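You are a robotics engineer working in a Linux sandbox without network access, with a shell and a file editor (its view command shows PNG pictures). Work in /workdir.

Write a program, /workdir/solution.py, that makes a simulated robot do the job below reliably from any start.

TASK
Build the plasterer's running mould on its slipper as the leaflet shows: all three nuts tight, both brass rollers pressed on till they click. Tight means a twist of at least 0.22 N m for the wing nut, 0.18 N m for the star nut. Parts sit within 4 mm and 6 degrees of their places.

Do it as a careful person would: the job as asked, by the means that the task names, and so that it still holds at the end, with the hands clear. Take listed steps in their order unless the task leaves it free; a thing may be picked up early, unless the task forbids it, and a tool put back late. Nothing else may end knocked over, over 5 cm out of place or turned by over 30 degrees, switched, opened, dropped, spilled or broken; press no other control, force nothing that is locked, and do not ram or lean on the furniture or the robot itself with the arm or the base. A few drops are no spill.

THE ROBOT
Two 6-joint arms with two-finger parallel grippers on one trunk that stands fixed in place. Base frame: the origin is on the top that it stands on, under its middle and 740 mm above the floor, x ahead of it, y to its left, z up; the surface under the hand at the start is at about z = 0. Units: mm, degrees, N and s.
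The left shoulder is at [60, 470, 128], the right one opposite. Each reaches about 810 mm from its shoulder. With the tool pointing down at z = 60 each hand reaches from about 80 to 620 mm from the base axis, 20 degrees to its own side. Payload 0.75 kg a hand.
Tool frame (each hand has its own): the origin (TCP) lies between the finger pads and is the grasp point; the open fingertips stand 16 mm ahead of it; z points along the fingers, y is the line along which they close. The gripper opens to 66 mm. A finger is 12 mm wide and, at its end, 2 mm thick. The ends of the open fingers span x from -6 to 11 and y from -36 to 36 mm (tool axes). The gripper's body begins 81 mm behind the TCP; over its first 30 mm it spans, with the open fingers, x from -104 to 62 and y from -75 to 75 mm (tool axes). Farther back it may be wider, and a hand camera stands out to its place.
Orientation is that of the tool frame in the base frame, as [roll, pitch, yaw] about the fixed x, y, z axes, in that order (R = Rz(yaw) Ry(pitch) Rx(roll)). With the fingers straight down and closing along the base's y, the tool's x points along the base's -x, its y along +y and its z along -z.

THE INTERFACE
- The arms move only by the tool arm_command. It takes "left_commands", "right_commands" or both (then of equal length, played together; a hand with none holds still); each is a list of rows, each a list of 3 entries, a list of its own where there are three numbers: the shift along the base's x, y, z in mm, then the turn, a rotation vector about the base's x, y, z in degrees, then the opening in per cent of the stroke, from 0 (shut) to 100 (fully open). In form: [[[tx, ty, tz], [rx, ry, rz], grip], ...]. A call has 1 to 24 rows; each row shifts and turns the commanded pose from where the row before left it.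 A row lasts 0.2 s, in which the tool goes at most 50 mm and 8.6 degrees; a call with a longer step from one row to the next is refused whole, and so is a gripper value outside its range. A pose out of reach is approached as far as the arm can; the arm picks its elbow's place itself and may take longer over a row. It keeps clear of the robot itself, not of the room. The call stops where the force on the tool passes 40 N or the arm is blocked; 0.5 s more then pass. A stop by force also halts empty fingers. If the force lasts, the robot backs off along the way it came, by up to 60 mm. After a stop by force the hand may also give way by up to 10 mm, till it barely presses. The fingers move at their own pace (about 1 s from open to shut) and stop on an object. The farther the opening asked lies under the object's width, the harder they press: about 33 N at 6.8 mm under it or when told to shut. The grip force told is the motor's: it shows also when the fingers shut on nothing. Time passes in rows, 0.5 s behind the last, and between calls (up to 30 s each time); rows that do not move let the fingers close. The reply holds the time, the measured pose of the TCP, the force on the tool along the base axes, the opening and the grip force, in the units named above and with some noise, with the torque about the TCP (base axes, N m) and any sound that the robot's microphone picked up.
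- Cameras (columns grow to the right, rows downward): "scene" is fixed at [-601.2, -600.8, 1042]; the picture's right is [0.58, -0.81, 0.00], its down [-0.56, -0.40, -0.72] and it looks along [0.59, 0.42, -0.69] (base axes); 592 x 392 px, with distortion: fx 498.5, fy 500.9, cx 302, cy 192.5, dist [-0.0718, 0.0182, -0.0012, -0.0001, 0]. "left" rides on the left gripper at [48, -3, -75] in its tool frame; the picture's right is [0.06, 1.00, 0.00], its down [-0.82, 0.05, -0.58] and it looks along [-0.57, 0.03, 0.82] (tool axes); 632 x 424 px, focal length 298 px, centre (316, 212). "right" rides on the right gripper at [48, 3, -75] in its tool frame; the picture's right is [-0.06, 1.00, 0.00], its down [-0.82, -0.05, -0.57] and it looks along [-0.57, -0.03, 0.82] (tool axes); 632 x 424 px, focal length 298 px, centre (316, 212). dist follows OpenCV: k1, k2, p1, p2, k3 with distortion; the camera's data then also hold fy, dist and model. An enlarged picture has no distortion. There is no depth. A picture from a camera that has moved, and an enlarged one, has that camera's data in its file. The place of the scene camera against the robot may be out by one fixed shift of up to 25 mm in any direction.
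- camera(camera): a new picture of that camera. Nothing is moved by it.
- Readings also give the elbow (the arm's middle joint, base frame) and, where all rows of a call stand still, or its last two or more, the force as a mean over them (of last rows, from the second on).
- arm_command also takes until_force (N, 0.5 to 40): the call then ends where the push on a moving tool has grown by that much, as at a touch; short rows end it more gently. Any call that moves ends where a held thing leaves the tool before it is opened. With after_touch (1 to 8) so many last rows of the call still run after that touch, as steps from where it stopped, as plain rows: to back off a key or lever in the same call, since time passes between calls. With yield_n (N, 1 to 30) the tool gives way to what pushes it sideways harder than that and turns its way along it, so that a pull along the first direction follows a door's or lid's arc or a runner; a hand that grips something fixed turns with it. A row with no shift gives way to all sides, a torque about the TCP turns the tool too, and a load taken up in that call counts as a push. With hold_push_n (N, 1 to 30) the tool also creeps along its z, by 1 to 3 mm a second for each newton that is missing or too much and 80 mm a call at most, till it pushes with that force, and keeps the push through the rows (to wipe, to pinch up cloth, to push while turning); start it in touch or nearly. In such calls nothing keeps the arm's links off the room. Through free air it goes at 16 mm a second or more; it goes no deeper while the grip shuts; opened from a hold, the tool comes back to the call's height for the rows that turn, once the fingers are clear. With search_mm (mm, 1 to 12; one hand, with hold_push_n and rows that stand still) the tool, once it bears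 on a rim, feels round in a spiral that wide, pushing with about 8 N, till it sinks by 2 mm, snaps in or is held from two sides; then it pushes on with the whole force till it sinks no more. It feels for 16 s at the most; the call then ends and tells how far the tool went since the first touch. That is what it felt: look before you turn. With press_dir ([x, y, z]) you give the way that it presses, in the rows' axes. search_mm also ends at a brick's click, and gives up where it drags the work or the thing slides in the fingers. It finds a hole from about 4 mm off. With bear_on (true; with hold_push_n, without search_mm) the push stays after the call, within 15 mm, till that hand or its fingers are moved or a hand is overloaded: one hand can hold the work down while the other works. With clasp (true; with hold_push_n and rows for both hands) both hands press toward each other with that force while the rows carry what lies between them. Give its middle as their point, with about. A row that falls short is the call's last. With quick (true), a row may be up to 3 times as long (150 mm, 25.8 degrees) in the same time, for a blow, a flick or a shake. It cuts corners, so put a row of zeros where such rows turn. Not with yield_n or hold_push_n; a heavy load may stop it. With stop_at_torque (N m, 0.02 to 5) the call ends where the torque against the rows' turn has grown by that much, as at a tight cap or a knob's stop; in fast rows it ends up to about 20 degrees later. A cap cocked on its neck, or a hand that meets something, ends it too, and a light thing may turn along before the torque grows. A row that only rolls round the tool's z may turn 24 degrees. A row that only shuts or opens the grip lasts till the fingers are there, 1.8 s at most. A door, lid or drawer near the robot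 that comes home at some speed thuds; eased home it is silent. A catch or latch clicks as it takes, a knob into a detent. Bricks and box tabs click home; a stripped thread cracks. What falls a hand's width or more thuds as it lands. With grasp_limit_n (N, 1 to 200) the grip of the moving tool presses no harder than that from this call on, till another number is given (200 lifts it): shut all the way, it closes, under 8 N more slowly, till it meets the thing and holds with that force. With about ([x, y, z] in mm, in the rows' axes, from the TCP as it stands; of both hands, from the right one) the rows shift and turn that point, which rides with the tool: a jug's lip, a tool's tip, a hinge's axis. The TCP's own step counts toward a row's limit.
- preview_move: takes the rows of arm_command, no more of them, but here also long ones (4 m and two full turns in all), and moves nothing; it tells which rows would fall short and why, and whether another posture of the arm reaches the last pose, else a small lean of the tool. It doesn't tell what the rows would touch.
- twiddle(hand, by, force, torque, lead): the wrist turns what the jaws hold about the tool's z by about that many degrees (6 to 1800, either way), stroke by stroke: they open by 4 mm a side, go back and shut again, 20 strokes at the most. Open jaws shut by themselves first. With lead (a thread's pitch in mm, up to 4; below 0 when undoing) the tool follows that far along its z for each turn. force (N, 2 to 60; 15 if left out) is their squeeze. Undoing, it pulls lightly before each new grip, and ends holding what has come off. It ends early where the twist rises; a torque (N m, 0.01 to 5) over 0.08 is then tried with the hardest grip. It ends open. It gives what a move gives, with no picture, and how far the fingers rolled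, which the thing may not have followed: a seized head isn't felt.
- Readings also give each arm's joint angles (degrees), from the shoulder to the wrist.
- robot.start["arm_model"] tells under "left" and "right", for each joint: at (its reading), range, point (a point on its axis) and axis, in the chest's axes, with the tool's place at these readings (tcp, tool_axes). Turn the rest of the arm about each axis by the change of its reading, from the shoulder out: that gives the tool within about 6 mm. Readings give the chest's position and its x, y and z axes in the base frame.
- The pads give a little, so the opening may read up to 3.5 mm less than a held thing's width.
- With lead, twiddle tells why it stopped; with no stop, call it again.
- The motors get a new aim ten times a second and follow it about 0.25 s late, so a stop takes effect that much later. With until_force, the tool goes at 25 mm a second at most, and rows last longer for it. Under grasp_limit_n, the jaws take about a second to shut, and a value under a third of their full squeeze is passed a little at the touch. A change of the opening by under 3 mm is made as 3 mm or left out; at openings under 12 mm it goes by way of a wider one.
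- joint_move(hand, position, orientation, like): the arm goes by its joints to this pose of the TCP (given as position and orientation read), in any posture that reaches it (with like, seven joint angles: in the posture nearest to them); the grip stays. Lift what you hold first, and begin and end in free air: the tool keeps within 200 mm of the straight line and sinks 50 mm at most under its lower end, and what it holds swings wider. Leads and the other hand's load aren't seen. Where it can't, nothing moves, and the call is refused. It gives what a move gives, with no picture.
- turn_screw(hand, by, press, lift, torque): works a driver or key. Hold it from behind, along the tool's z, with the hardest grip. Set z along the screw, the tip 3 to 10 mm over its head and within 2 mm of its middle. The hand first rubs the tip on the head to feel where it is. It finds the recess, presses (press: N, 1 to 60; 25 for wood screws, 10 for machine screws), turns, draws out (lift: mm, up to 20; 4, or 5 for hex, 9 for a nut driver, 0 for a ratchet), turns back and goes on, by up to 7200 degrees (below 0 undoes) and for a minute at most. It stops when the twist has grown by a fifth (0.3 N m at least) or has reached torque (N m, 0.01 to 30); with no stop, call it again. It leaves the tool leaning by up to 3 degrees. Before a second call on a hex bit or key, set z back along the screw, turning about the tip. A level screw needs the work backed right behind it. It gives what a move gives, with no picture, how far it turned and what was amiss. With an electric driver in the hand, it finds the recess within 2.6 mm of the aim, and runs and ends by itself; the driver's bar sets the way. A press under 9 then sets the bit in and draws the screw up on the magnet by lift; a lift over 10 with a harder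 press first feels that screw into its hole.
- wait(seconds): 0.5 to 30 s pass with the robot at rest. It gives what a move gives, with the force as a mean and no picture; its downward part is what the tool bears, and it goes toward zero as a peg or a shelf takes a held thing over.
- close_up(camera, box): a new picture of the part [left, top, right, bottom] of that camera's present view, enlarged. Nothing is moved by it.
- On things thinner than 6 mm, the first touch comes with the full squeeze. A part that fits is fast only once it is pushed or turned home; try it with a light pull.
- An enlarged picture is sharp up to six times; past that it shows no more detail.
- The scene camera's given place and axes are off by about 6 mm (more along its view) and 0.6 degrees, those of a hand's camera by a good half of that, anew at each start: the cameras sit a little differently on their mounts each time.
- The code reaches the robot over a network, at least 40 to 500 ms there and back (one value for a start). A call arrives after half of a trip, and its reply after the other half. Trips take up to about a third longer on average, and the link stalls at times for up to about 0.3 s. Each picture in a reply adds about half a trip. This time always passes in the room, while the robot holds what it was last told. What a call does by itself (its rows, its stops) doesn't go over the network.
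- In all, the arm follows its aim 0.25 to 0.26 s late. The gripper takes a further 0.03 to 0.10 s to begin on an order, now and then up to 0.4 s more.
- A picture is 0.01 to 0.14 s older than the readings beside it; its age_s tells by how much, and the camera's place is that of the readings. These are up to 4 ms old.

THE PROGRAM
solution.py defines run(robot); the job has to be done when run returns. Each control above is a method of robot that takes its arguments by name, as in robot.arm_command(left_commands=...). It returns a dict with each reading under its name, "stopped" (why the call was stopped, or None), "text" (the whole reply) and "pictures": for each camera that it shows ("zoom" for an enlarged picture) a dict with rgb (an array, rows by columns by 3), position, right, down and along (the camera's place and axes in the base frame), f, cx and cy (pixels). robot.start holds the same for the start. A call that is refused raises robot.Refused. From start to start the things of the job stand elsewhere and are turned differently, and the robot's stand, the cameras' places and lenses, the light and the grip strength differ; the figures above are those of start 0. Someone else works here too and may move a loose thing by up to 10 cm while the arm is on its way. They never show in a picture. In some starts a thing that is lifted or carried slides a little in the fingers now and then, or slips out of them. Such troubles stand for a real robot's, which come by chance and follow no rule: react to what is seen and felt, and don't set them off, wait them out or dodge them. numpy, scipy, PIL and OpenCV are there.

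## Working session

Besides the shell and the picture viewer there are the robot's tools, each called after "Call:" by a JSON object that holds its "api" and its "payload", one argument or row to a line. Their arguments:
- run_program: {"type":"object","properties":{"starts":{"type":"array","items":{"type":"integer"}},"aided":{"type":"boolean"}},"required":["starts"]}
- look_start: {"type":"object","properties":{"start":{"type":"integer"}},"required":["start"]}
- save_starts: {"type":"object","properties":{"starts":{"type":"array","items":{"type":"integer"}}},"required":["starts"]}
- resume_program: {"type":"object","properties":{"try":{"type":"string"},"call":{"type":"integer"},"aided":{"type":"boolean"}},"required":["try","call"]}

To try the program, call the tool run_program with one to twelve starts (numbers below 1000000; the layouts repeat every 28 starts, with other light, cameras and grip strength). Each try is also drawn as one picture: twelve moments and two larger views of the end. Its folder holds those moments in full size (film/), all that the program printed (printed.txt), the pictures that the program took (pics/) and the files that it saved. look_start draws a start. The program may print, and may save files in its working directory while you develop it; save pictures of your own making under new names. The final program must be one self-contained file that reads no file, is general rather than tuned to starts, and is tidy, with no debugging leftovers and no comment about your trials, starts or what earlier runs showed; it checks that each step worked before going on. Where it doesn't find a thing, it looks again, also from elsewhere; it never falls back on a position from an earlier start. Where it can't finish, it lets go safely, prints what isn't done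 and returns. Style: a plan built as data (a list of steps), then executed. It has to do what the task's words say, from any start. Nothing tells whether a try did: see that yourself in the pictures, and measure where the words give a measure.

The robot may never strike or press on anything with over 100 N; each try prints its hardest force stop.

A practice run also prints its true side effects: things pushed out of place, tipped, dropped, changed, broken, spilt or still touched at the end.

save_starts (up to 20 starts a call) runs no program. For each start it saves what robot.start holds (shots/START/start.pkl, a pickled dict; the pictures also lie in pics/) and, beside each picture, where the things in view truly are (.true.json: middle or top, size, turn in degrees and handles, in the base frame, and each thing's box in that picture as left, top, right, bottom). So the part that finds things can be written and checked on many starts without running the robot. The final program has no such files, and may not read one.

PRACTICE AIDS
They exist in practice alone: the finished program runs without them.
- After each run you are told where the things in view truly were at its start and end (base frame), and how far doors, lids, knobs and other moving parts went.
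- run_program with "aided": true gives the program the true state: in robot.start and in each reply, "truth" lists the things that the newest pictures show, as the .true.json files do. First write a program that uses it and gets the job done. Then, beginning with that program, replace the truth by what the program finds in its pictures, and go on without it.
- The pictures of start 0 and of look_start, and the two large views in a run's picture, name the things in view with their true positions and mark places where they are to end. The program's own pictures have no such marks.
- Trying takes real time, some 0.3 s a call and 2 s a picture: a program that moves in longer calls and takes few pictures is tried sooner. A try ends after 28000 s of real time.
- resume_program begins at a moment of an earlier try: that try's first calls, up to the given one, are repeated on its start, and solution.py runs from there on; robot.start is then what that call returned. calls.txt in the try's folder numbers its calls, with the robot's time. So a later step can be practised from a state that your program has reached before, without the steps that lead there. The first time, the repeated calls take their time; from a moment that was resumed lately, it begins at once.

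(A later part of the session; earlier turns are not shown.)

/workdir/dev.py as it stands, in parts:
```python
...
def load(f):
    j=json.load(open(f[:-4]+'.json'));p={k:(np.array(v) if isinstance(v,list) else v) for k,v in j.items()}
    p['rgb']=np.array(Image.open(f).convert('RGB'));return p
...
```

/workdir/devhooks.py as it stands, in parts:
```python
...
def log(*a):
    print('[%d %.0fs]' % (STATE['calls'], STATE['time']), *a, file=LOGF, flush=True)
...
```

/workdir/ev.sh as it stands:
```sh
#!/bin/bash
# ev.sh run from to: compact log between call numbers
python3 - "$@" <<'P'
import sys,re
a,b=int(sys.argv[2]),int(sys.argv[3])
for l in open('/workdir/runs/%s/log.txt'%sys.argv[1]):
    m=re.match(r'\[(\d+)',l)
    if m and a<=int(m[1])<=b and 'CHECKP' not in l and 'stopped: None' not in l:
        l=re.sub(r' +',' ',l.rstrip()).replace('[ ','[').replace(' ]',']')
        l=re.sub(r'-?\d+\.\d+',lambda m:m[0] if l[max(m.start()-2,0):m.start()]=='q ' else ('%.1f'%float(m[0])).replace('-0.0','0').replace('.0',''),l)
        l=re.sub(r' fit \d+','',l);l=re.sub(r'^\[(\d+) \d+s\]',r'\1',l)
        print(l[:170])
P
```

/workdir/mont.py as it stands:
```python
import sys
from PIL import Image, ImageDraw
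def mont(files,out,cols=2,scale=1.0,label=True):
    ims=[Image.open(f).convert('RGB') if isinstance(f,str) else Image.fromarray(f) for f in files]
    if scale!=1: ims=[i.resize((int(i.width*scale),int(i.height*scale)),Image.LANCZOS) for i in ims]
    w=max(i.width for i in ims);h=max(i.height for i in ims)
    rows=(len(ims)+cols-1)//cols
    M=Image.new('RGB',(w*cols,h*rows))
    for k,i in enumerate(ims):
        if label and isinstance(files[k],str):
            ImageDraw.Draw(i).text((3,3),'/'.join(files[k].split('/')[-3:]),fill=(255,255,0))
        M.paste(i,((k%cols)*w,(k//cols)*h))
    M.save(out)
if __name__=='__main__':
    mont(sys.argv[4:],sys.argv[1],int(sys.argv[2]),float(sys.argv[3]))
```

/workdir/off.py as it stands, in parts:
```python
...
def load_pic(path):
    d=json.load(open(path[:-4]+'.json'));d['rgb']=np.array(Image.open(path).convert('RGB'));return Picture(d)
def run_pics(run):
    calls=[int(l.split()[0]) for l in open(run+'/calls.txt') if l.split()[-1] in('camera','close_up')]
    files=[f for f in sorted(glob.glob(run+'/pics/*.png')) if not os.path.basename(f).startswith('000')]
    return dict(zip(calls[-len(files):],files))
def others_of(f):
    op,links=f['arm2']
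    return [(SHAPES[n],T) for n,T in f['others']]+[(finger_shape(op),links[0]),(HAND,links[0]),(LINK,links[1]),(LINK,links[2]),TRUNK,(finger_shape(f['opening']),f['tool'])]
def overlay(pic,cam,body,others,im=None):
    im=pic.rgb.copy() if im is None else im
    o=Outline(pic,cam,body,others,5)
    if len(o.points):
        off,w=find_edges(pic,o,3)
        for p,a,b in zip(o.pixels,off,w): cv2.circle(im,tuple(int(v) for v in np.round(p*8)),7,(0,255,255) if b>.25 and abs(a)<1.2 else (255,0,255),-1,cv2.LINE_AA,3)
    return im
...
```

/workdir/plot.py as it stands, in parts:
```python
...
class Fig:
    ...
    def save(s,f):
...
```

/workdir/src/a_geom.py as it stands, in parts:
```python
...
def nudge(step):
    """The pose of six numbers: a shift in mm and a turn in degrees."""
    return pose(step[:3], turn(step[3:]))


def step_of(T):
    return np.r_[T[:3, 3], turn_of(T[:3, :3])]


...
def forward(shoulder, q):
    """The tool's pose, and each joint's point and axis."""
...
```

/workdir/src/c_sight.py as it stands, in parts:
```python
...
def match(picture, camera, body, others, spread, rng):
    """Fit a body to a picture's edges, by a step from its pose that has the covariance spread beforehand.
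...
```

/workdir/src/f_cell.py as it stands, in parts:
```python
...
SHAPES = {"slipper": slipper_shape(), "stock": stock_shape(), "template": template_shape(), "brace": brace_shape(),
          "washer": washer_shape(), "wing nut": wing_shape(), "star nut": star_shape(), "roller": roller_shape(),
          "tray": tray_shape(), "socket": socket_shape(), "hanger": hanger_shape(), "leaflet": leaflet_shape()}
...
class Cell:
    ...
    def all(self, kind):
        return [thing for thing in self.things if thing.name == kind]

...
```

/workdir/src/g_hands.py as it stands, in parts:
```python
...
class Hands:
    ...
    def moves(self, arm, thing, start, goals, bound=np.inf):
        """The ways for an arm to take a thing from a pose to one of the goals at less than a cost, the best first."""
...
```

```bash
cd /workdir && cat > t24.py <<'E'
# moves between calls: t24.py run a b
exec(open('off.py').read())
np.set_printoptions(precision=1)
run=sys.argv[1];mv=pickle.load(open(f'runs/{run}/moves.pkl','rb'))
for m in mv:
    if int(sys.argv[2])<=m['call']<=int(sys.argv[3]):
        sh=np.array([60,470*(1 if m['side']=='left' else -1),128.]);T=forward(sh,m['q'])[0];W=forward(sh,m['path'][-1])[0]
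        print(m['call'],m['side'][0],'at',T[:3,3],'miss',T[:3,3]-W[:3,3],'q',m['q'],'dq',m['q']-m['path'][-1],'F',m['force'],'' if m['free'] else 'nf',(m['stopped'] or '')[:30])
E
python3 t24.py 031_start59 58 80; python3 t24.py 031_start59 135 143;  python3 mont.py m.png 2 1.3 runs/031_start59/ov/{0066,0068,0138,0140}_right.jpg
```

```text
58 r at [ 294.9 -229.    63.7] miss [0.7 0.4 0.6] q [ 54.5  14.3 106.9 -15.3  76.2 -31.2] dq [-0.  -0.1 -0.  -0.  -0.2 -0.1] F [0.2, 0.3, 2.8] nf 
60 r at [ 295.1 -229.4   92.6] miss [ 0.   0.3 -0.4] q [ 54.4  11.9 104.3 -15.   81.3 -32.7] dq [-0.1  0.1 -0.   0.1 -0.  -0.3] F [0.2, 0.5, -3.0]  
63 r at [219.6  42.2  97. ] miss [ 1.5 -1.3  1. ] q [ 70.7  24.9  82.9   6.7  51.8 154.3] dq [-0.2 -0.3  0.3 -0.  -0.1 -0.2] F [0.9, 1.3, 2.8]  
67 r at [202.9  51.4  88.3] miss [ 6.3 -0.3  3. ] q [ 73.8  32.1  70.6   2.7  66.5 161.7] dq [-0.7 -0.3 -0.   0.1 -0.3 -0. ] F [0.4, -6.2, 2.3]  
69 r at [199.3  49.1  81. ] miss [ 3.7 -0.4  2.8] q [ 74.5  31.6  72.9   1.3  64.4 162.7] dq [-0.4 -0.3  0.   0.1 -0.2  0.5] F [2.4, 5.8, 2.1]  
70 r at [196.4  49.4  80.6] miss [ 0.8 -0.1  2.4] q [ 74.8  31.7  72.8   1.3  64.6 162.5] dq [-0.1 -0.3  0.   0.1  0.   0.3] F [0.8, -7.1, 6.5]  
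71 r at [196.4  49.6  80.5] miss [0.8 0.1 2.3] q [ 74.9  31.8  72.6   1.3  64.7 162.4] dq [-0.1 -0.1 -0.2  0.1  0.2  0.2] F [-0.3, -7.4, 8.2]  
72 r at [196.1  50.3  80.8] miss [0.5 0.8 2.6] q [ 74.9  31.8  72.5   1.3  64.7 162.2] dq [-0.  -0.1 -0.3  0.1  0.1 -0. ] F [0.1, -1.9, 12.0]  
73 r at [196.1  50.5  80.8] miss [0.5 1.  2.6] q [ 74.9  31.8  72.6   1.3  64.6 162.1] dq [-0.1 -0.1 -0.2  0.1  0.  -0.1] F [0.2, -3.4, 8.6]  
74 r at [196.   50.5  80.8] miss [0.4 1.  2.6] q [ 75.   31.8  72.6   1.2  64.5 162.2] dq [-0.  -0.2 -0.2  0.  -0.  -0. ] F [0.2, -3.3, 10.1]  
75 r at [196.   50.5  80.8] miss [0.4 1.  2.6] q [ 75.   31.8  72.6   1.2  64.5 162.2] dq [-0.  -0.2 -0.2  0.  -0.  -0. ] F [0.7, -0.8, 12.1]  
76 r at [196.   50.6  80.8] miss [0.4 1.1 2.6] q [ 75.   31.8  72.6   1.2  64.5 162.2] dq [-0.  -0.2 -0.2  0.  -0.  -0. ] F [1.7, -2.1, 13.2]  
77 r at [196.   51.   80.8] miss [0.4 1.5 7.1] q [ 75.   31.7  72.7   1.2  64.2 162.1] dq [ 0.  -0.5 -0.5 -0.   0.4 -0. ] F [0.3, -3.8, 17.6] nf 
78 r at [196.1  51.2  80.9] miss [0.4 1.7 0.7] q [ 75.   32.1  72.1   1.2  64.9 162.1] dq [ 0.   0.2 -0.5 -0.   0.1 -0.1] F [0.3, -4.0, 5.5]  
80 r at [196.1  51.1  80.8] miss [0.2 1.6 3.5] q [ 75.   32.   72.2   1.2  64.9 162.1] dq [ 0.1 -0.2 -0.3 -0.2 -0.1  0.4] F [1.4, 2.7, 9.9]  
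135 r at [216.3  42.6  97.6] miss [-0.2  0.1 -0.6] q [ 72.7  29.   74.4   1.   63.3 160.6] dq [ 0.1  0.1  0.  -0.1 -0.   0.1] F [0.6, 0.8, 1.1]  
139 r at [198.6  35.9  86.1] miss [ 1.7 -1.1 -2.2] q [ 74.4  27.3  79.4   0.7  59.8 162.9] dq [-0.3  0.1  0.3  0.4 -0.2 -0.7] F [1.6, 6.4, -0.1]  
141 r at [197.5  36.7  84.4] miss [ 0.5 -0.3  0.2] q [ 74.7  27.4  79.8   0.4  59.2 163.4] dq [-0.1 -0.2  0.3 -0.  -0.3 -0.1] F [0.3, 0.9, -0.1]  
142 r at [197.5  37.6  81. ] miss [0.6 0.6 1.3] q [ 74.7  27.7  79.8   0.4  58.8 163.5] dq [-0.  -0.1 -0.1 -0.   0.  -0. ] F [-0.3, -2.2, 3.2] nf 
```

View /workdir/m.png

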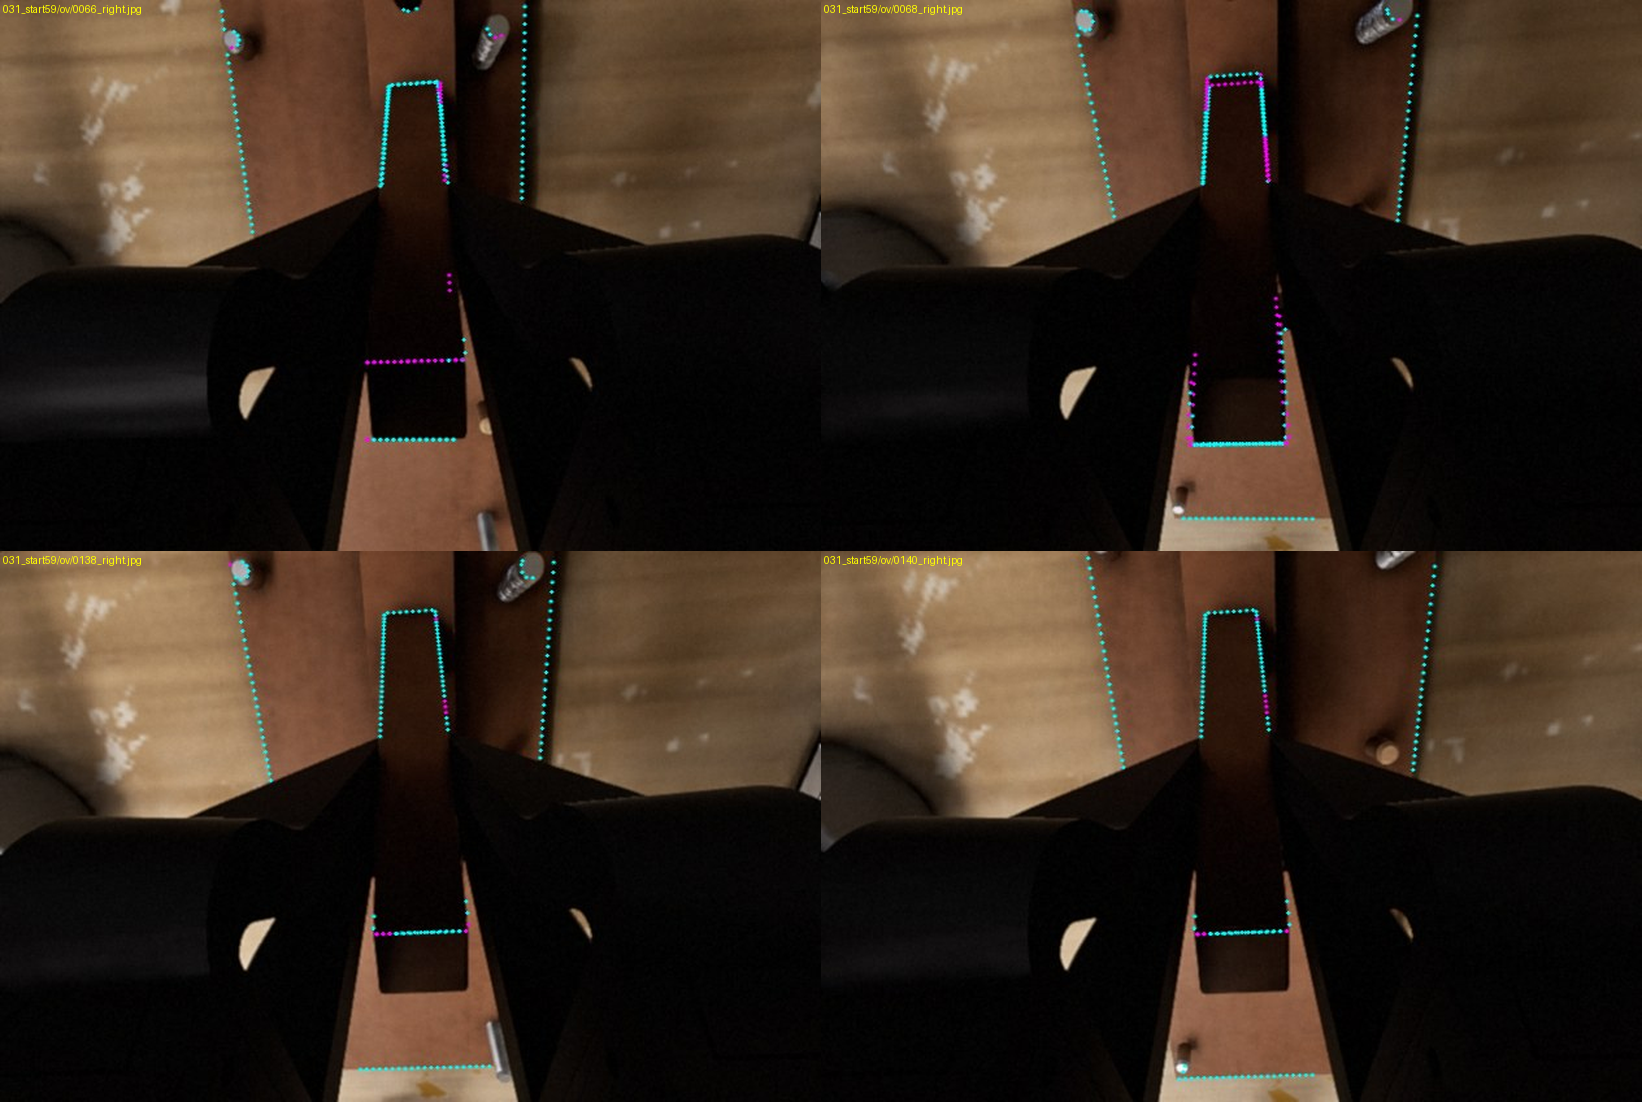

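```bash
cd /workdir && cat > wide.py <<'E'
# list the wide refits that were (or nearly were) taken: wide.py runprefix
import sys,re,glob
import numpy as np
for run in sorted(glob.glob('/workdir/runs/%s*'%sys.argv[1])):
    last=None
    for l in open(run+'/log.txt'):
        m=re.match(r'\[(\d+).*fit (\d+) (\w+) (.*) q ([\d.]+) n (\d+) step \[(.*?)\] sd \[(.*?)\]',l)
        if not m: continue
        cur=(m[2],m[3],m[4],float(m[5]),int(m[6]),np.array(m[7].split(),float),np.array(m[8].split(),float))
        if last and last[:3]==cur[:3] and (cur[6]>=last[6]-.01).all() and cur[6][5]>3.9 and cur[6][0]>1.9:
            if cur[3]>=max(.6,last[3]+.12*(last[3]>=.6)) and np.abs(cur[5]).max()>1.5: print(run[-2:],*cur[:3],'q %.2f n %d > q %.2f n %d'%(last[3],last[4],cur[3],cur[4]),np.round(cur[5],1),'held' if cur[6][3]>5 else '')
        last=cur
E
python3 wide.py 031
```

```text
56 224 right washer q 0.73 n 131 > q 0.85 n 91 [  0.5   0.6   1.7  10.8 -10.2  -0.3] held
56 238 right washer q 0.63 n 51 > q 0.98 n 52 [-2.3  1.   3.  -0.1 -0.1  0.4] 
56 488 right slipper q 0.65 n 183 > q 0.88 n 99 [-1.8  0.2  0.4 -0.1 -0.   0.1] 
57 74 right brace q 0.69 n 59 > q 0.81 n 52 [ -1.   -1.4   7.8 -11.2   1.7  -0.2] held
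57 75 right brace q 0.68 n 59 > q 0.80 n 52 [ -1.   -0.9   7.3 -10.7   1.8   0. ] held
57 88 right brace q 0.49 n 94 > q 0.89 n 65 [-0.8 -6.9 -2.8  0.2  0.2 -0.6] held
57 278 left slipper q 0.29 n 77 > q 0.75 n 106 [ 0.1  1.4 -0.6 -0.1 -0.2 -3.7] 
57 278 left washer q 0.76 n 43 > q 0.93 n 45 [-0.  -0.6 -0.  -5.   0.5  0.2] held
57 312 right wing nut q 0.71 n 121 > q 0.91 n 109 [-0.5 -0.1  1.  -0.7  1.7 -1.5] held
57 486 right slipper q 0.65 n 174 > q 0.79 n 180 [ 1.5 -0.   0.   0.   0.1  0.3] 
58 279 left slipper q 0.22 n 152 > q 0.85 n 185 [ 0.4  2.6 -0.6  0.2 -0.  -3.6] 
59 66 right brace q 0.67 n 60 > q 0.84 n 50 [ -1.   -0.3   6.6 -10.    1.8   0.3] held
60 261 left stock q 0.76 n 237 > q 1.00 n 240 [-5.2  0.5  1.7  0.2  1.8  0.1] held
60 495 left slipper q 0.27 n 116 > q 0.91 n 152 [ 1.   2.7 -0.2  0.3  0.  -4.4] 
60 778 right wing nut q 0.70 n 167 > q 0.89 n 175 [ 0.6  0.3  1.1  1.4 -2.  -1.8] held
60 807 left wing nut q 0.66 n 168 > q 0.95 n 201 [ 0.1  2.2  1.7  5.9 -0.2 -1.6] held
60 810 left wing nut q 0.21 n 117 > q 0.89 n 112 [ 0.3  1.4 -0.   1.2 -1.1 -8.6] held
60 825 left wing nut q 0.76 n 156 > q 0.94 n 144 [ 0.1 -0.3 -1.1  8.6 -1.3  0.1] held
61 220 right washer q 0.55 n 85 > q 0.90 n 87 [ -0.4  -0.1  -0.6  -9.8 -14.6  -1.4] held
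61 287 left slipper q 0.29 n 100 > q 0.75 n 137 [-0.4  1.9  0.2  0.2  0.1 -3.7] 
61 613 left slipper q 0.70 n 201 > q 0.84 n 201 [-2.   0.4 -0.2  0.1 -0.5 -1.1] 
63 198 right brace q 0.37 n 69 > q 0.94 n 68 [-1.2  0.8 -7.4  1.2  1.  -0.4] held
63 357 left slipper q 0.21 n 87 > q 0.85 n 114 [ 1.6  2.4 -0.3  0.3  0.  -4.1] 
63 611 left wing nut q 0.41 n 135 > q 0.77 n 128 [ 0.6  1.6  1.1  9.8 -3.6 -4.2] held
63 619 left wing nut q 0.35 n 139 > q 0.95 n 109 [  0.4   0.7   0.5   1.4  -0.9 -15.1] held
```

```bash
cd /workdir && ./ev.sh 031_start57 243 280 | grep -v " brace q" ; python3 t24.py 031_start57 245 278
```

```text
243 off [-0.1 0.1 -0.3 -0.1 -0.1 -0.1] False
246 right washer q 1.00 n 66 step [0 0 0. -0.6 -1.1 0.1] sd [1.3 0.7 2.2 1.7 3 1.9]
247 right washer q 0.91 n 108 step [0 -0.1 -0.4 -0.2 -0.8 -0.1] sd [0.4 0.2 2.1 1.5 2.3 1.5]
247 in hand washer True 20.5 [-0.4 -0.1 0.3 -0.4 2.1 -0.2]
251 right slipper q 0.96 n 196 step [0.2 -1.6 -0.2 -0.2 0 0.1] sd [1.2 1.3 1.1 0.2 0.2 0.3]
251 right stock q 1.00 n 37 step [0 0.1 -0.2 -0. 0.1 0.1] sd [0.3 0.3 0.7 0.2 0.2 0.2]
251 right washer q 0.82 n 52 step [0.1 -0.1 0.4 0.3 -1.9 0.1] sd [0.4 0.2 2 1.3 2 1.3]
252 right slipper q 0.97 n 196 step [0.1 -0.1 0 0 0 -0.1] sd [0.2 0.2 0.5 0.1 0.1 0.1]
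252 right stock q 1.00 n 25 step [-0. 0 0 0 0. 0.1] sd [0.3 0.2 0.7 0.1 0.1 0.1]
252 right washer q 0.90 n 91 step [-0.1 0 -0.7 0.3 -1.9 0.1] sd [0.4 0.2 2 1.2 1.7 1.2]
254 right washer q 0.92 n 90 step [-0.1 -0.1 -0.4 0.3 -0.8 0.1] sd [0.5 0.2 1.9 1.1 1.4 1.1]
254 right slipper q 0.99 n 228 step [0.2 -0.2 0.5 -0.1 0 0] sd [0.4 0.4 0.6 0.1 0.1 0.1]
254 right stock q 0.98 n 87 step [0.1 0.1 -0.2 0 0 0] sd [0.3 0.3 0.7 0.1 0.1 0.1]
255 aligned [-0.4 -0.3 2.1 0.3 0.1 0.2]
256 lower [-0.5 0 1.8 0.4 0.2 0.4]
259 right slipper q 0.79 n 229 step [0.2 -0.3 -0.1 -0.1 -0. 0] sd [0.4 0.4 0.6 0.1 0.1 0.1]
259 right stock q 0.97 n 90 step [0 -0.1 -0.2 0 -0. 0] sd [0.3 0.3 0.7 0.1 0.1 0.1]
259 right washer q 0.98 n 67 step [-0.2 -0.9 0.7 0 0 0] sd [1.1 1 2.3 0.1 0.1 2.]
260 right washer q 0.87 n 142 step [0.2 -0.2 0.7 0 0. -0.] sd [0.4 0.2 2.3 0.1 0.1 1.7]
260 move washer cost 2.5 [3.8 -0.7 16 -15.3 -175.3 -0.5] 35.7
265 left slipper q 0.95 n 165 step [0.7 0.1 -0.5 0 -0.1 0.1] sd [1.2 1.2 1 0.2 0.2 0.3]
265 left stock q 0.69 n 32 step [-0. 0.1 0.4 -0.1 -0.1 0.] sd [0.2 0.3 0.8 0.2 0.2 0.1]
265 left washer q 0.81 n 54 step [-0.8 0.2 1.9 0 0 0] sd [0.7 0.2 2.2 0.1 0.1 1.4]
266 left washer q 0.83 n 132 step [-0.8 0 3.3 0 0. 0] sd [0.7 0.2 2.2 0.1 0.1 1.3]
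269 left washer q 0.77 n 123 step [0.5 0.3 -0.1 0. 0 0] sd [0.7 0.3 1.8 0.1 0.1 1.1]
271 off [-0.9 -0.3 -0.8 0.2 -0.2 -0.1] False
274 left washer q 0.73 n 43 step [-0.8 0.4 0.3 0.6 -1.1 0.2] sd [1.4 0.7 2.1 1.6 3 2.]
274 left washer q 0.76 n 44 step [-0.5 0.6 -0.2 3.3 -2.3 1.8] sd [2.5 2.1 2.9 6.2 6.7 6.3]
275 left washer q 0.86 n 85 step [0 -0.1 -1 0 1.2 0] sd [0.8 0.2 2 1.3 1.9 1.8]
275 in hand washer True 20.5 [0.1 -0.1 0.6 0.5 0 0.2]
278 left slipper q 0.29 n 77 step [-0.1 -0.8 -0.2 -0.1 -0. 0] sd [0.9 0.9 0.9 0.2 0.2 0.2]
278 left slipper q 0.75 n 106 step [0.1 1.4 -0.6 -0.1 -0.2 -3.7] sd [3.1 3.1 0.9 0.4 0.4 4]
278 left stock q 0.62 n 16 step [-0.8 0.8 0.2 -0.1 -0.5 -0.4] sd [0.3 0.5 0.5 0.3 0.3 0.2]
278 left washer q 0.76 n 43 step [0.4 -0.1 -1.2 -0.2 -0.3 0.1] sd [0.8 0.2 1.9 0.9 1.3 1.4]
278 left washer q 0.93 n 45 step [0 -0.6 -0. -5 0.5 0.2] sd [2.1 2 2.8 6.1 6.1 6.2]
279 left slipper q 0.83 n 101 step [0.1 0 -0.1 0.3 0.1 -0.1] sd [0.3 0.3 0.4 0.2 0.2 0.1]
279 left washer q 0.88 n 87 step [-0.1 0.1 0.2 1.4 0.1 0.5] sd [0.9 0.2 2.2 1.6 1.9 2.9]
245 r at [  19.4 -257.8   61. ] miss [ 0.7  1.4 -0.4] q [ 72.1 -14.4 146.9  37.4  58.8  59.3] dq [ 0.   0.3 -0.2 -0.1 -0.2  0.3] F [-0.4, -0.3, -3.3]  
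249 r at [283.7  -3.5 174.4] miss [ 0.1 -0.4 -1.5] q [ 52.4  39.5  46.9  33.2 101.7  79.2] dq [-0.   0.   0.3 -0.  -0.1  0.2] F [5.0, 6.8, 1.9]  
253 r at [260.2  -4.3 166. ] miss [ 0.3 -0.6 -0.7] q [53.4 37.  54.3 36.2 99.1 78.5] dq [-0.1  0.1 -0.  -0.   0.2  0. ] F [5.2, 7.1, 1.2]  
255 r at [259.7  -3.9 161.7] miss [-0.4 -0.2 -1.1] q [53.3 37.3 55.  36.9 98.6 77.8] dq [-0.  -0.1  0.5  0.1 -0.3 -0.5] F [-2.7, -2.0, 0.3]  
256 r at [259.7  -3.6 161.5] miss [-0.4  0.1  3.2] q [53.3 37.4 54.9 37.  98.7 77.6] dq [-0.  -0.1 -0.4  0.3  0.4 -0.2] F [-0.5, -1.6, 5.1] nf 
258 r at [260.4  -2.6 185.1] miss [0.6 0.5 3.7] q [ 53.4  37.3  50.3  37.1 101.9  79.8] dq [ 0.1 -0.  -0.8 -0.3  0.3  0. ] F [-1.6, -1.5, -3.0]  
261 r at [ 332.2 -395.3  300.1] miss [-1.6  1.9 -0.7] q [ 15.5 -13.3  90.6  -0.2 102.6 -13.1] dq [ 0.5  0.1  0.  -0.   0.4  0.6] F [2.9, 1.9, 2.2]  
263 l at [255.8 -10.7 186.1] miss [ 0.1 -0.5  0.3] q [-68.1  38.   40.9   0.8 103.2 -44.3] dq [-0.1  0.2 -0.4  0.2  0.2 -0. ] F [-2.9, 6.9, -2.4]  
267 l at [255.3  -9.5 181.7] miss [-0.5  0.   0. ] q [-68.1  37.2  43.1   0.8 101.7 -44.3] dq [-0.1  0.1 -0.1  0.1  0.2 -0.1] F [3.7, -9.4, 2.3]  
268 l at [255.5 -10.3 165.3] miss [-0.4 -1.   0.6] q [-68.1  36.8  47.    0.7  98.3 -44.3] dq [-0.1  0.5 -0.9 -0.   0.7 -0.4] F [2.6, -8.6, 2.9]  
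270 l at [255.4  -9.3 162.5] miss [-0.9 -0.2 -0.3] q [-68.1  36.5  48.    0.8  97.7 -43.8] dq [-0.1  0.3 -0.4 -0.   0.4  0.1] F [3.1, -8.8, 2.2]  
271 l at [255.5  -8.5 160.1] miss [-0.8  0.6 -0.7] q [-68.1  36.3  48.9   0.8  97.1 -43.8] dq [-0.1  0.   0.1 -0.   0.2  0.1] F [3.1, -7.1, 2.0] nf 
273 l at [255.4  -9.3 188. ] miss [-0.7  0.4 -1.7] q [-68.1  36.9  42.4   0.6 102.2 -45.6] dq [-0.  -0.6  1.4 -0.1 -1.   0.1] F [-3.9, 8.2, -3.8]  
276 l at [282.3  98.9  83.6] miss [1.2 0.3 1.4] q [-60.1  20.7  89.6   2.4  72.8  -5.2] dq [ 0.2  0.1 -0.4 -0.1  0.4  0.1] F [0.7, -1.1, 2.0]  
```

```bash
cd /workdir && cat > t25.py <<'E'
# refit another thing in logged pictures: t25.py run kind pic...
exec(open('off.py').read())
run='runs/'+sys.argv[1];kind=sys.argv[2];F=pickle.load(open(run+'/fits.pkl','rb'));P=run_pics(run);ims=[]
for n in map(int,sys.argv[3:]):
    f=[f for f in F if f['pic']==n and f['kind']!=kind][0];pic=load_pic(P[n])
    T=[T for k,T in f['others'] if k==kind][0];f=dict(f);f['others']=[o for o in f['others'] if o[0]!=kind]+[(f['kind'],f['T'])]
    m=match(pic,f['cam'],(SHAPES[kind],T),others_of(f),np.diag(np.square((3,3,.7,.3,.3,4))),rng)
    if m: U=T@nudge(m.step);print(n,'q %.2f n %d'%(m.quality,m.count),step_of(U))
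    ims.append(overlay(pic,f['cam'],(SHAPES[kind],T),others_of(f)))
Image.fromarray(np.vstack([np.hstack((ims+[0*ims[0]]*3)[k:k+3]) for k in range(0,len(ims),3)])).save('m.png')
E
python3 t25.py 031_start57 slipper 265 269 274 275 278 279; python3 - <<'E'
import pickle,numpy as np
np.set_printoptions(precision=1,suppress=True,linewidth=200)
mv=pickle.load(open('runs/031_start57/moves.pkl','rb'))
for m in mv:
    if 276<=m['call']<=276: print(m['call'],m['side'],m['q0'],'\n',m['path'][-4:],'\n end',m['q'])
E
```

```text
265 q 0.98 n 116 [206.41  -4.01  -0.01   0.1    0.03  -0.49]
269 q 0.23 n 41 [203.19   1.34   0.02  -0.05  -0.04   0.86]
274 q 0.95 n 146 [206.77  -2.53  -0.41   0.12   0.06  -4.11]
275 q 0.89 n 105 [206.66  -2.53  -0.12   0.09   0.19  -4.12]
278 q 0.85 n 83 [206.51  -2.48  -0.23  -0.2   -0.24  -4.31]
279 q 0.81 n 102 [207.04  -2.55  -0.     0.26   0.13  -4.24]
276 left [-68.1  37.1  42.1   0.7 102.5 -45.6] 
 [[-68.1  39.9  32.    0.6 109.7 -46. ]
 [-60.3  19.2  87.3   2.5  76.6  -5.4]
 [-60.3  20.7  90.    2.5  72.4  -5.3]] 
 end [-60.1  20.7  89.6   2.4  72.8  -5.2]
```

View /workdir/m.png

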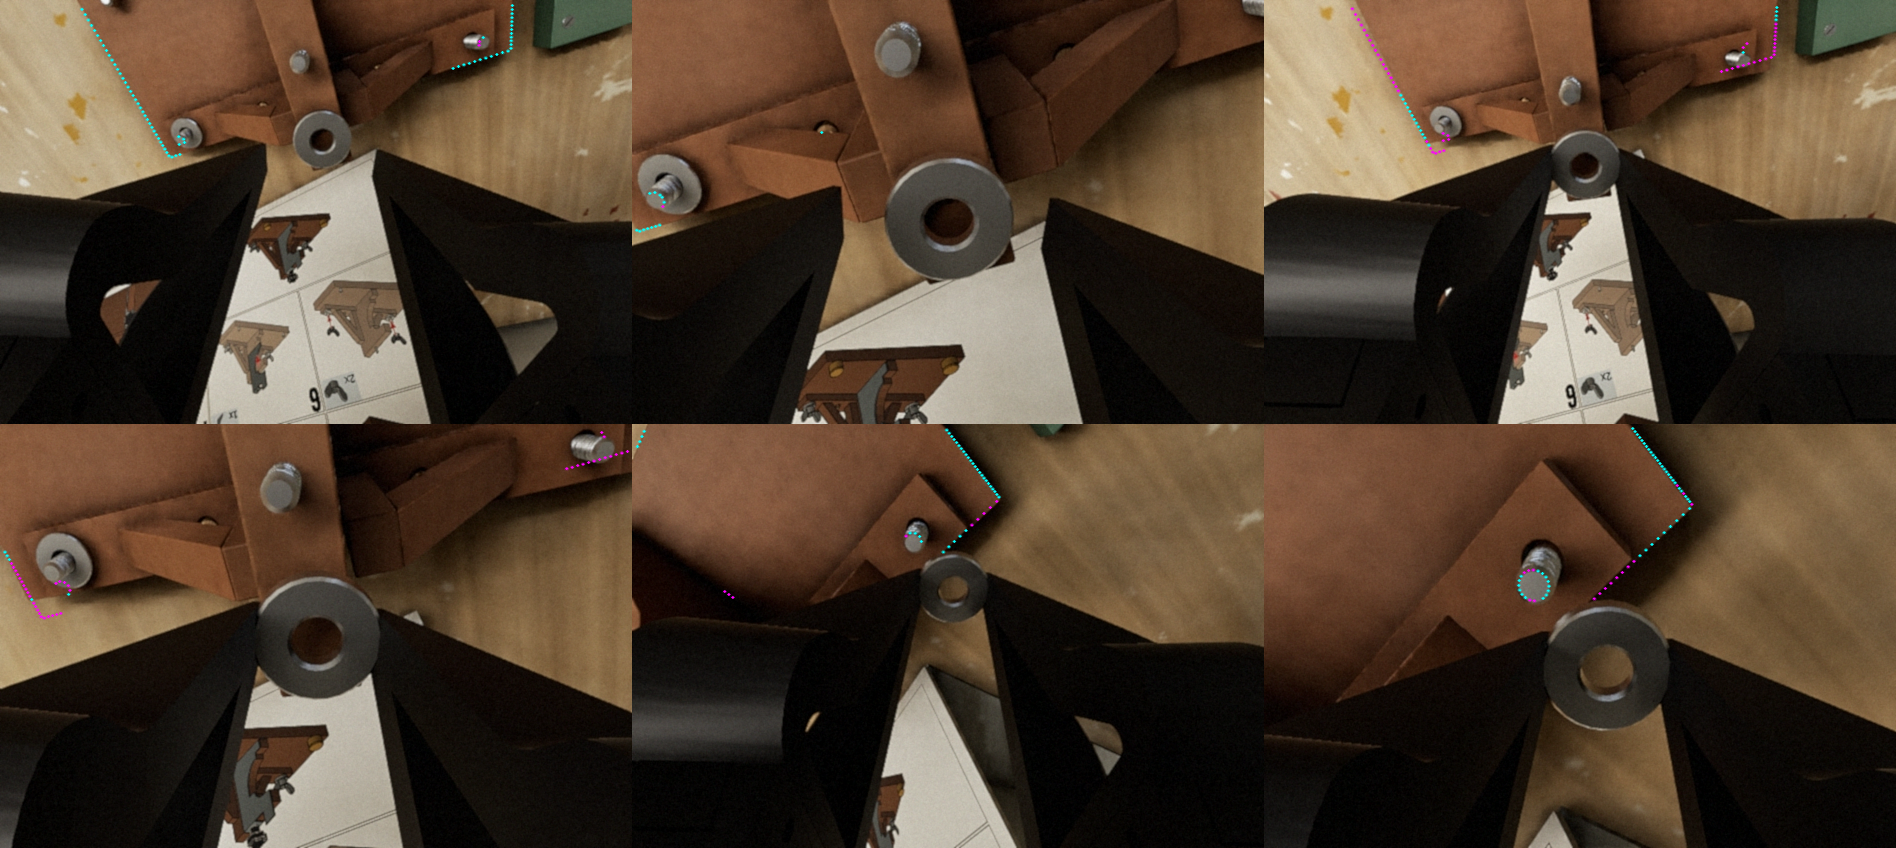

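```bash
cd /workdir && ./ev.sh 031_start61 178 240 | grep -v " brace q\| stock q"; python3 mont.py m.png 3 1 runs/031_start61/ov/{0194,0200,0209,0220}_right.jpg runs/031_start56/ov/{0224,0238}_right.jpg
```

```text
179 left slipper q 0.74 n 122 step [0.1 -0.1 -0.7 0 0 0.] sd [0.8 0.8 0.7 0.2 0.2 0.3]
179 seated brace [-0.2 -0.2 0.5 0.3 -0.2 0.6]
179 STEP 6 fit washer right real 663
179 move washer cost 3.7 [7.2 -2.6 14.9 -26.4 -150 -6.6] 35.7
184 right tray q 0.99 n 238 step [1. -0.6 0.4 -0.1 -0.2 0.1] sd [1 1.2 1 0.2 0.2 0.2]
184 right washer q 0.97 n 81 step [0.3 0.1 -0.5 0 0.1 0.4] sd [0.3 0.3 2.3 0.2 0.2 1]
185 right washer q 0.89 n 181 step [0 0.1 -1.6 0 -0. 0.1] sd [0.2 0.2 2.3 0.2 0.2 0.9]
188 right washer q 0.90 n 182 step [-0.1 0.1 -1.4 0 0 0] sd [0.3 0.3 1.9 0.2 0.2 0.8]
190 off [-0.3 0 -0.1 0.3 -0.1 -0.5] False
193 right washer q 0.98 n 75 step [0.5 -0.2 0.4 -0.6 -1.2 0.1] sd [1.2 0.8 2.1 1.8 2.9 1.9]
194 right washer q 0.93 n 137 step [0.1 -0.1 0.3 -0.7 -2 0.1] sd [0.3 0.2 2 1.7 2.5 1.6]
194 in hand washer True 21.6 [-0.2 0 0.6 -0.2 3.6 0.1]
197 right slipper q 0.98 n 170 step [-0.3 -0.2 -0.2 0. 0 0.1] sd [1.1 1.1 1 0.2 0.2 0.3]
197 right washer q 0.84 n 68 step [0.1 -0.1 1 -0.6 -1.5 0.1] sd [0.3 0.2 1.9 1.6 2.1 1.2]
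198 right slipper q 0.99 n 170 step [0 0.1 -0.1 0 0 0] sd [0.2 0.3 0.5 0.2 0.1 0.1]
198 right washer q 0.84 n 96 step [0 -0.1 -0.3 -0.8 -3.1 0] sd [0.3 0.2 1.9 1.5 1.9 1.2]
200 right washer q 0.94 n 96 step [0 -0.1 0.2 -0.7 -1.1 0] sd [0.3 0.2 1.9 1.3 1.4 1.1]
200 right slipper q 0.84 n 143 step [-1.7 0.2 -0.3 0 0.1 -0.1] sd [0.4 0.4 0.6 0.2 0.1 0.1]
200 right slipper q 0.86 n 144 step [-2 0.3 0 -0. 0 0.] sd [3 3 0.7 0.3 0.3 4.]
205 aligned [-0.2 -0.1 22.1 -0.2 0.1 -0.1]
206 lower [0.1 0.3 19.1 0.3 -0.2 0.2]
207 lower [0.1 0.4 18.9 0.3 -0.1 0.1]
209 right washer q 0.92 n 100 step [0.1 -0.1 0.5 -0.1 -1.1 0] sd [0.6 0.5 1.9 1.5 1.6 1.1]
209 right slipper q 0.88 n 209 step [0.2 -0.3 0.1 -0. 0.2 -0.1] sd [0.6 0.5 0.7 0.3 0.3 0.2]
216 aligned [-0.2 -0.3 22.3 0.1 0 0.1]
217 lower [-0.2 1.1 17.5 0.5 -0.1 0]
218 lower [0.3 1.1 16.7 0.5 -0.1 -0.1]
220 right washer q 0.55 n 85 step [-2.6 0.6 -6.2 -2.3 -2.9 0.1] sd [0.7 0.5 1.9 1.6 1.6 1.1]
220 right washer q 0.90 n 87 step [-0.4 -0.1 -0.6 -9.8 -14.6 -1.4] sd [2.1 2.1 2.8 6.2 6.2 6.1]
220 right slipper q 0.89 n 144 step [-0.6 0 0. 0 0.1 0.2] sd [0.5 0.5 0.8 0.3 0.2 0.2]
227 aligned [-0.2 -0.5 21.5 -0.2 0.1 -0.2]
228 lower [1.3 -0.1 14.4 0 0.1 -0.4]
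229 lower [0.7 -0.6 8.6 -0.1 0.1 -0.1]
230 lower [0.7 0.4 4.8 0.3 0 0.2]
231 lower [0.3 0.3 2.4 0.5 -0.1 0.3]
232 lower [0.1 0.3 2.4 0.5 -0.1 0.4]
235 right slipper q 0.99 n 193 step [1.4 -0.1 -0.9 -0.1 -0.1 -0.2] sd [0.9 0.8 0.9 0.4 0.3 0.4]
235 right washer q 1.00 n 51 step [0.6 0.2 0 -0.1 0.1 0] sd [0.9 0.6 2.5 0.5 0.5 1.5]
236 right washer q 0.94 n 112 step [-0.3 0.2 -0.5 0.1 -0.1 0] sd [0.8 0.4 2.1 0.5 0.5 1.3]
236 seated washer [0.2 0.3 -0.6 0. 0.1 0]
236 STEP 7 fit washer left real 787
238 preview right hand would fall short: row 4 (row 4: the arm would mee
240 shift right washer [247.2 -2.8 146.2] cost 6.1 [1.1 -0.9 17.9 -158.3 57.6 33.7] 26.7
```

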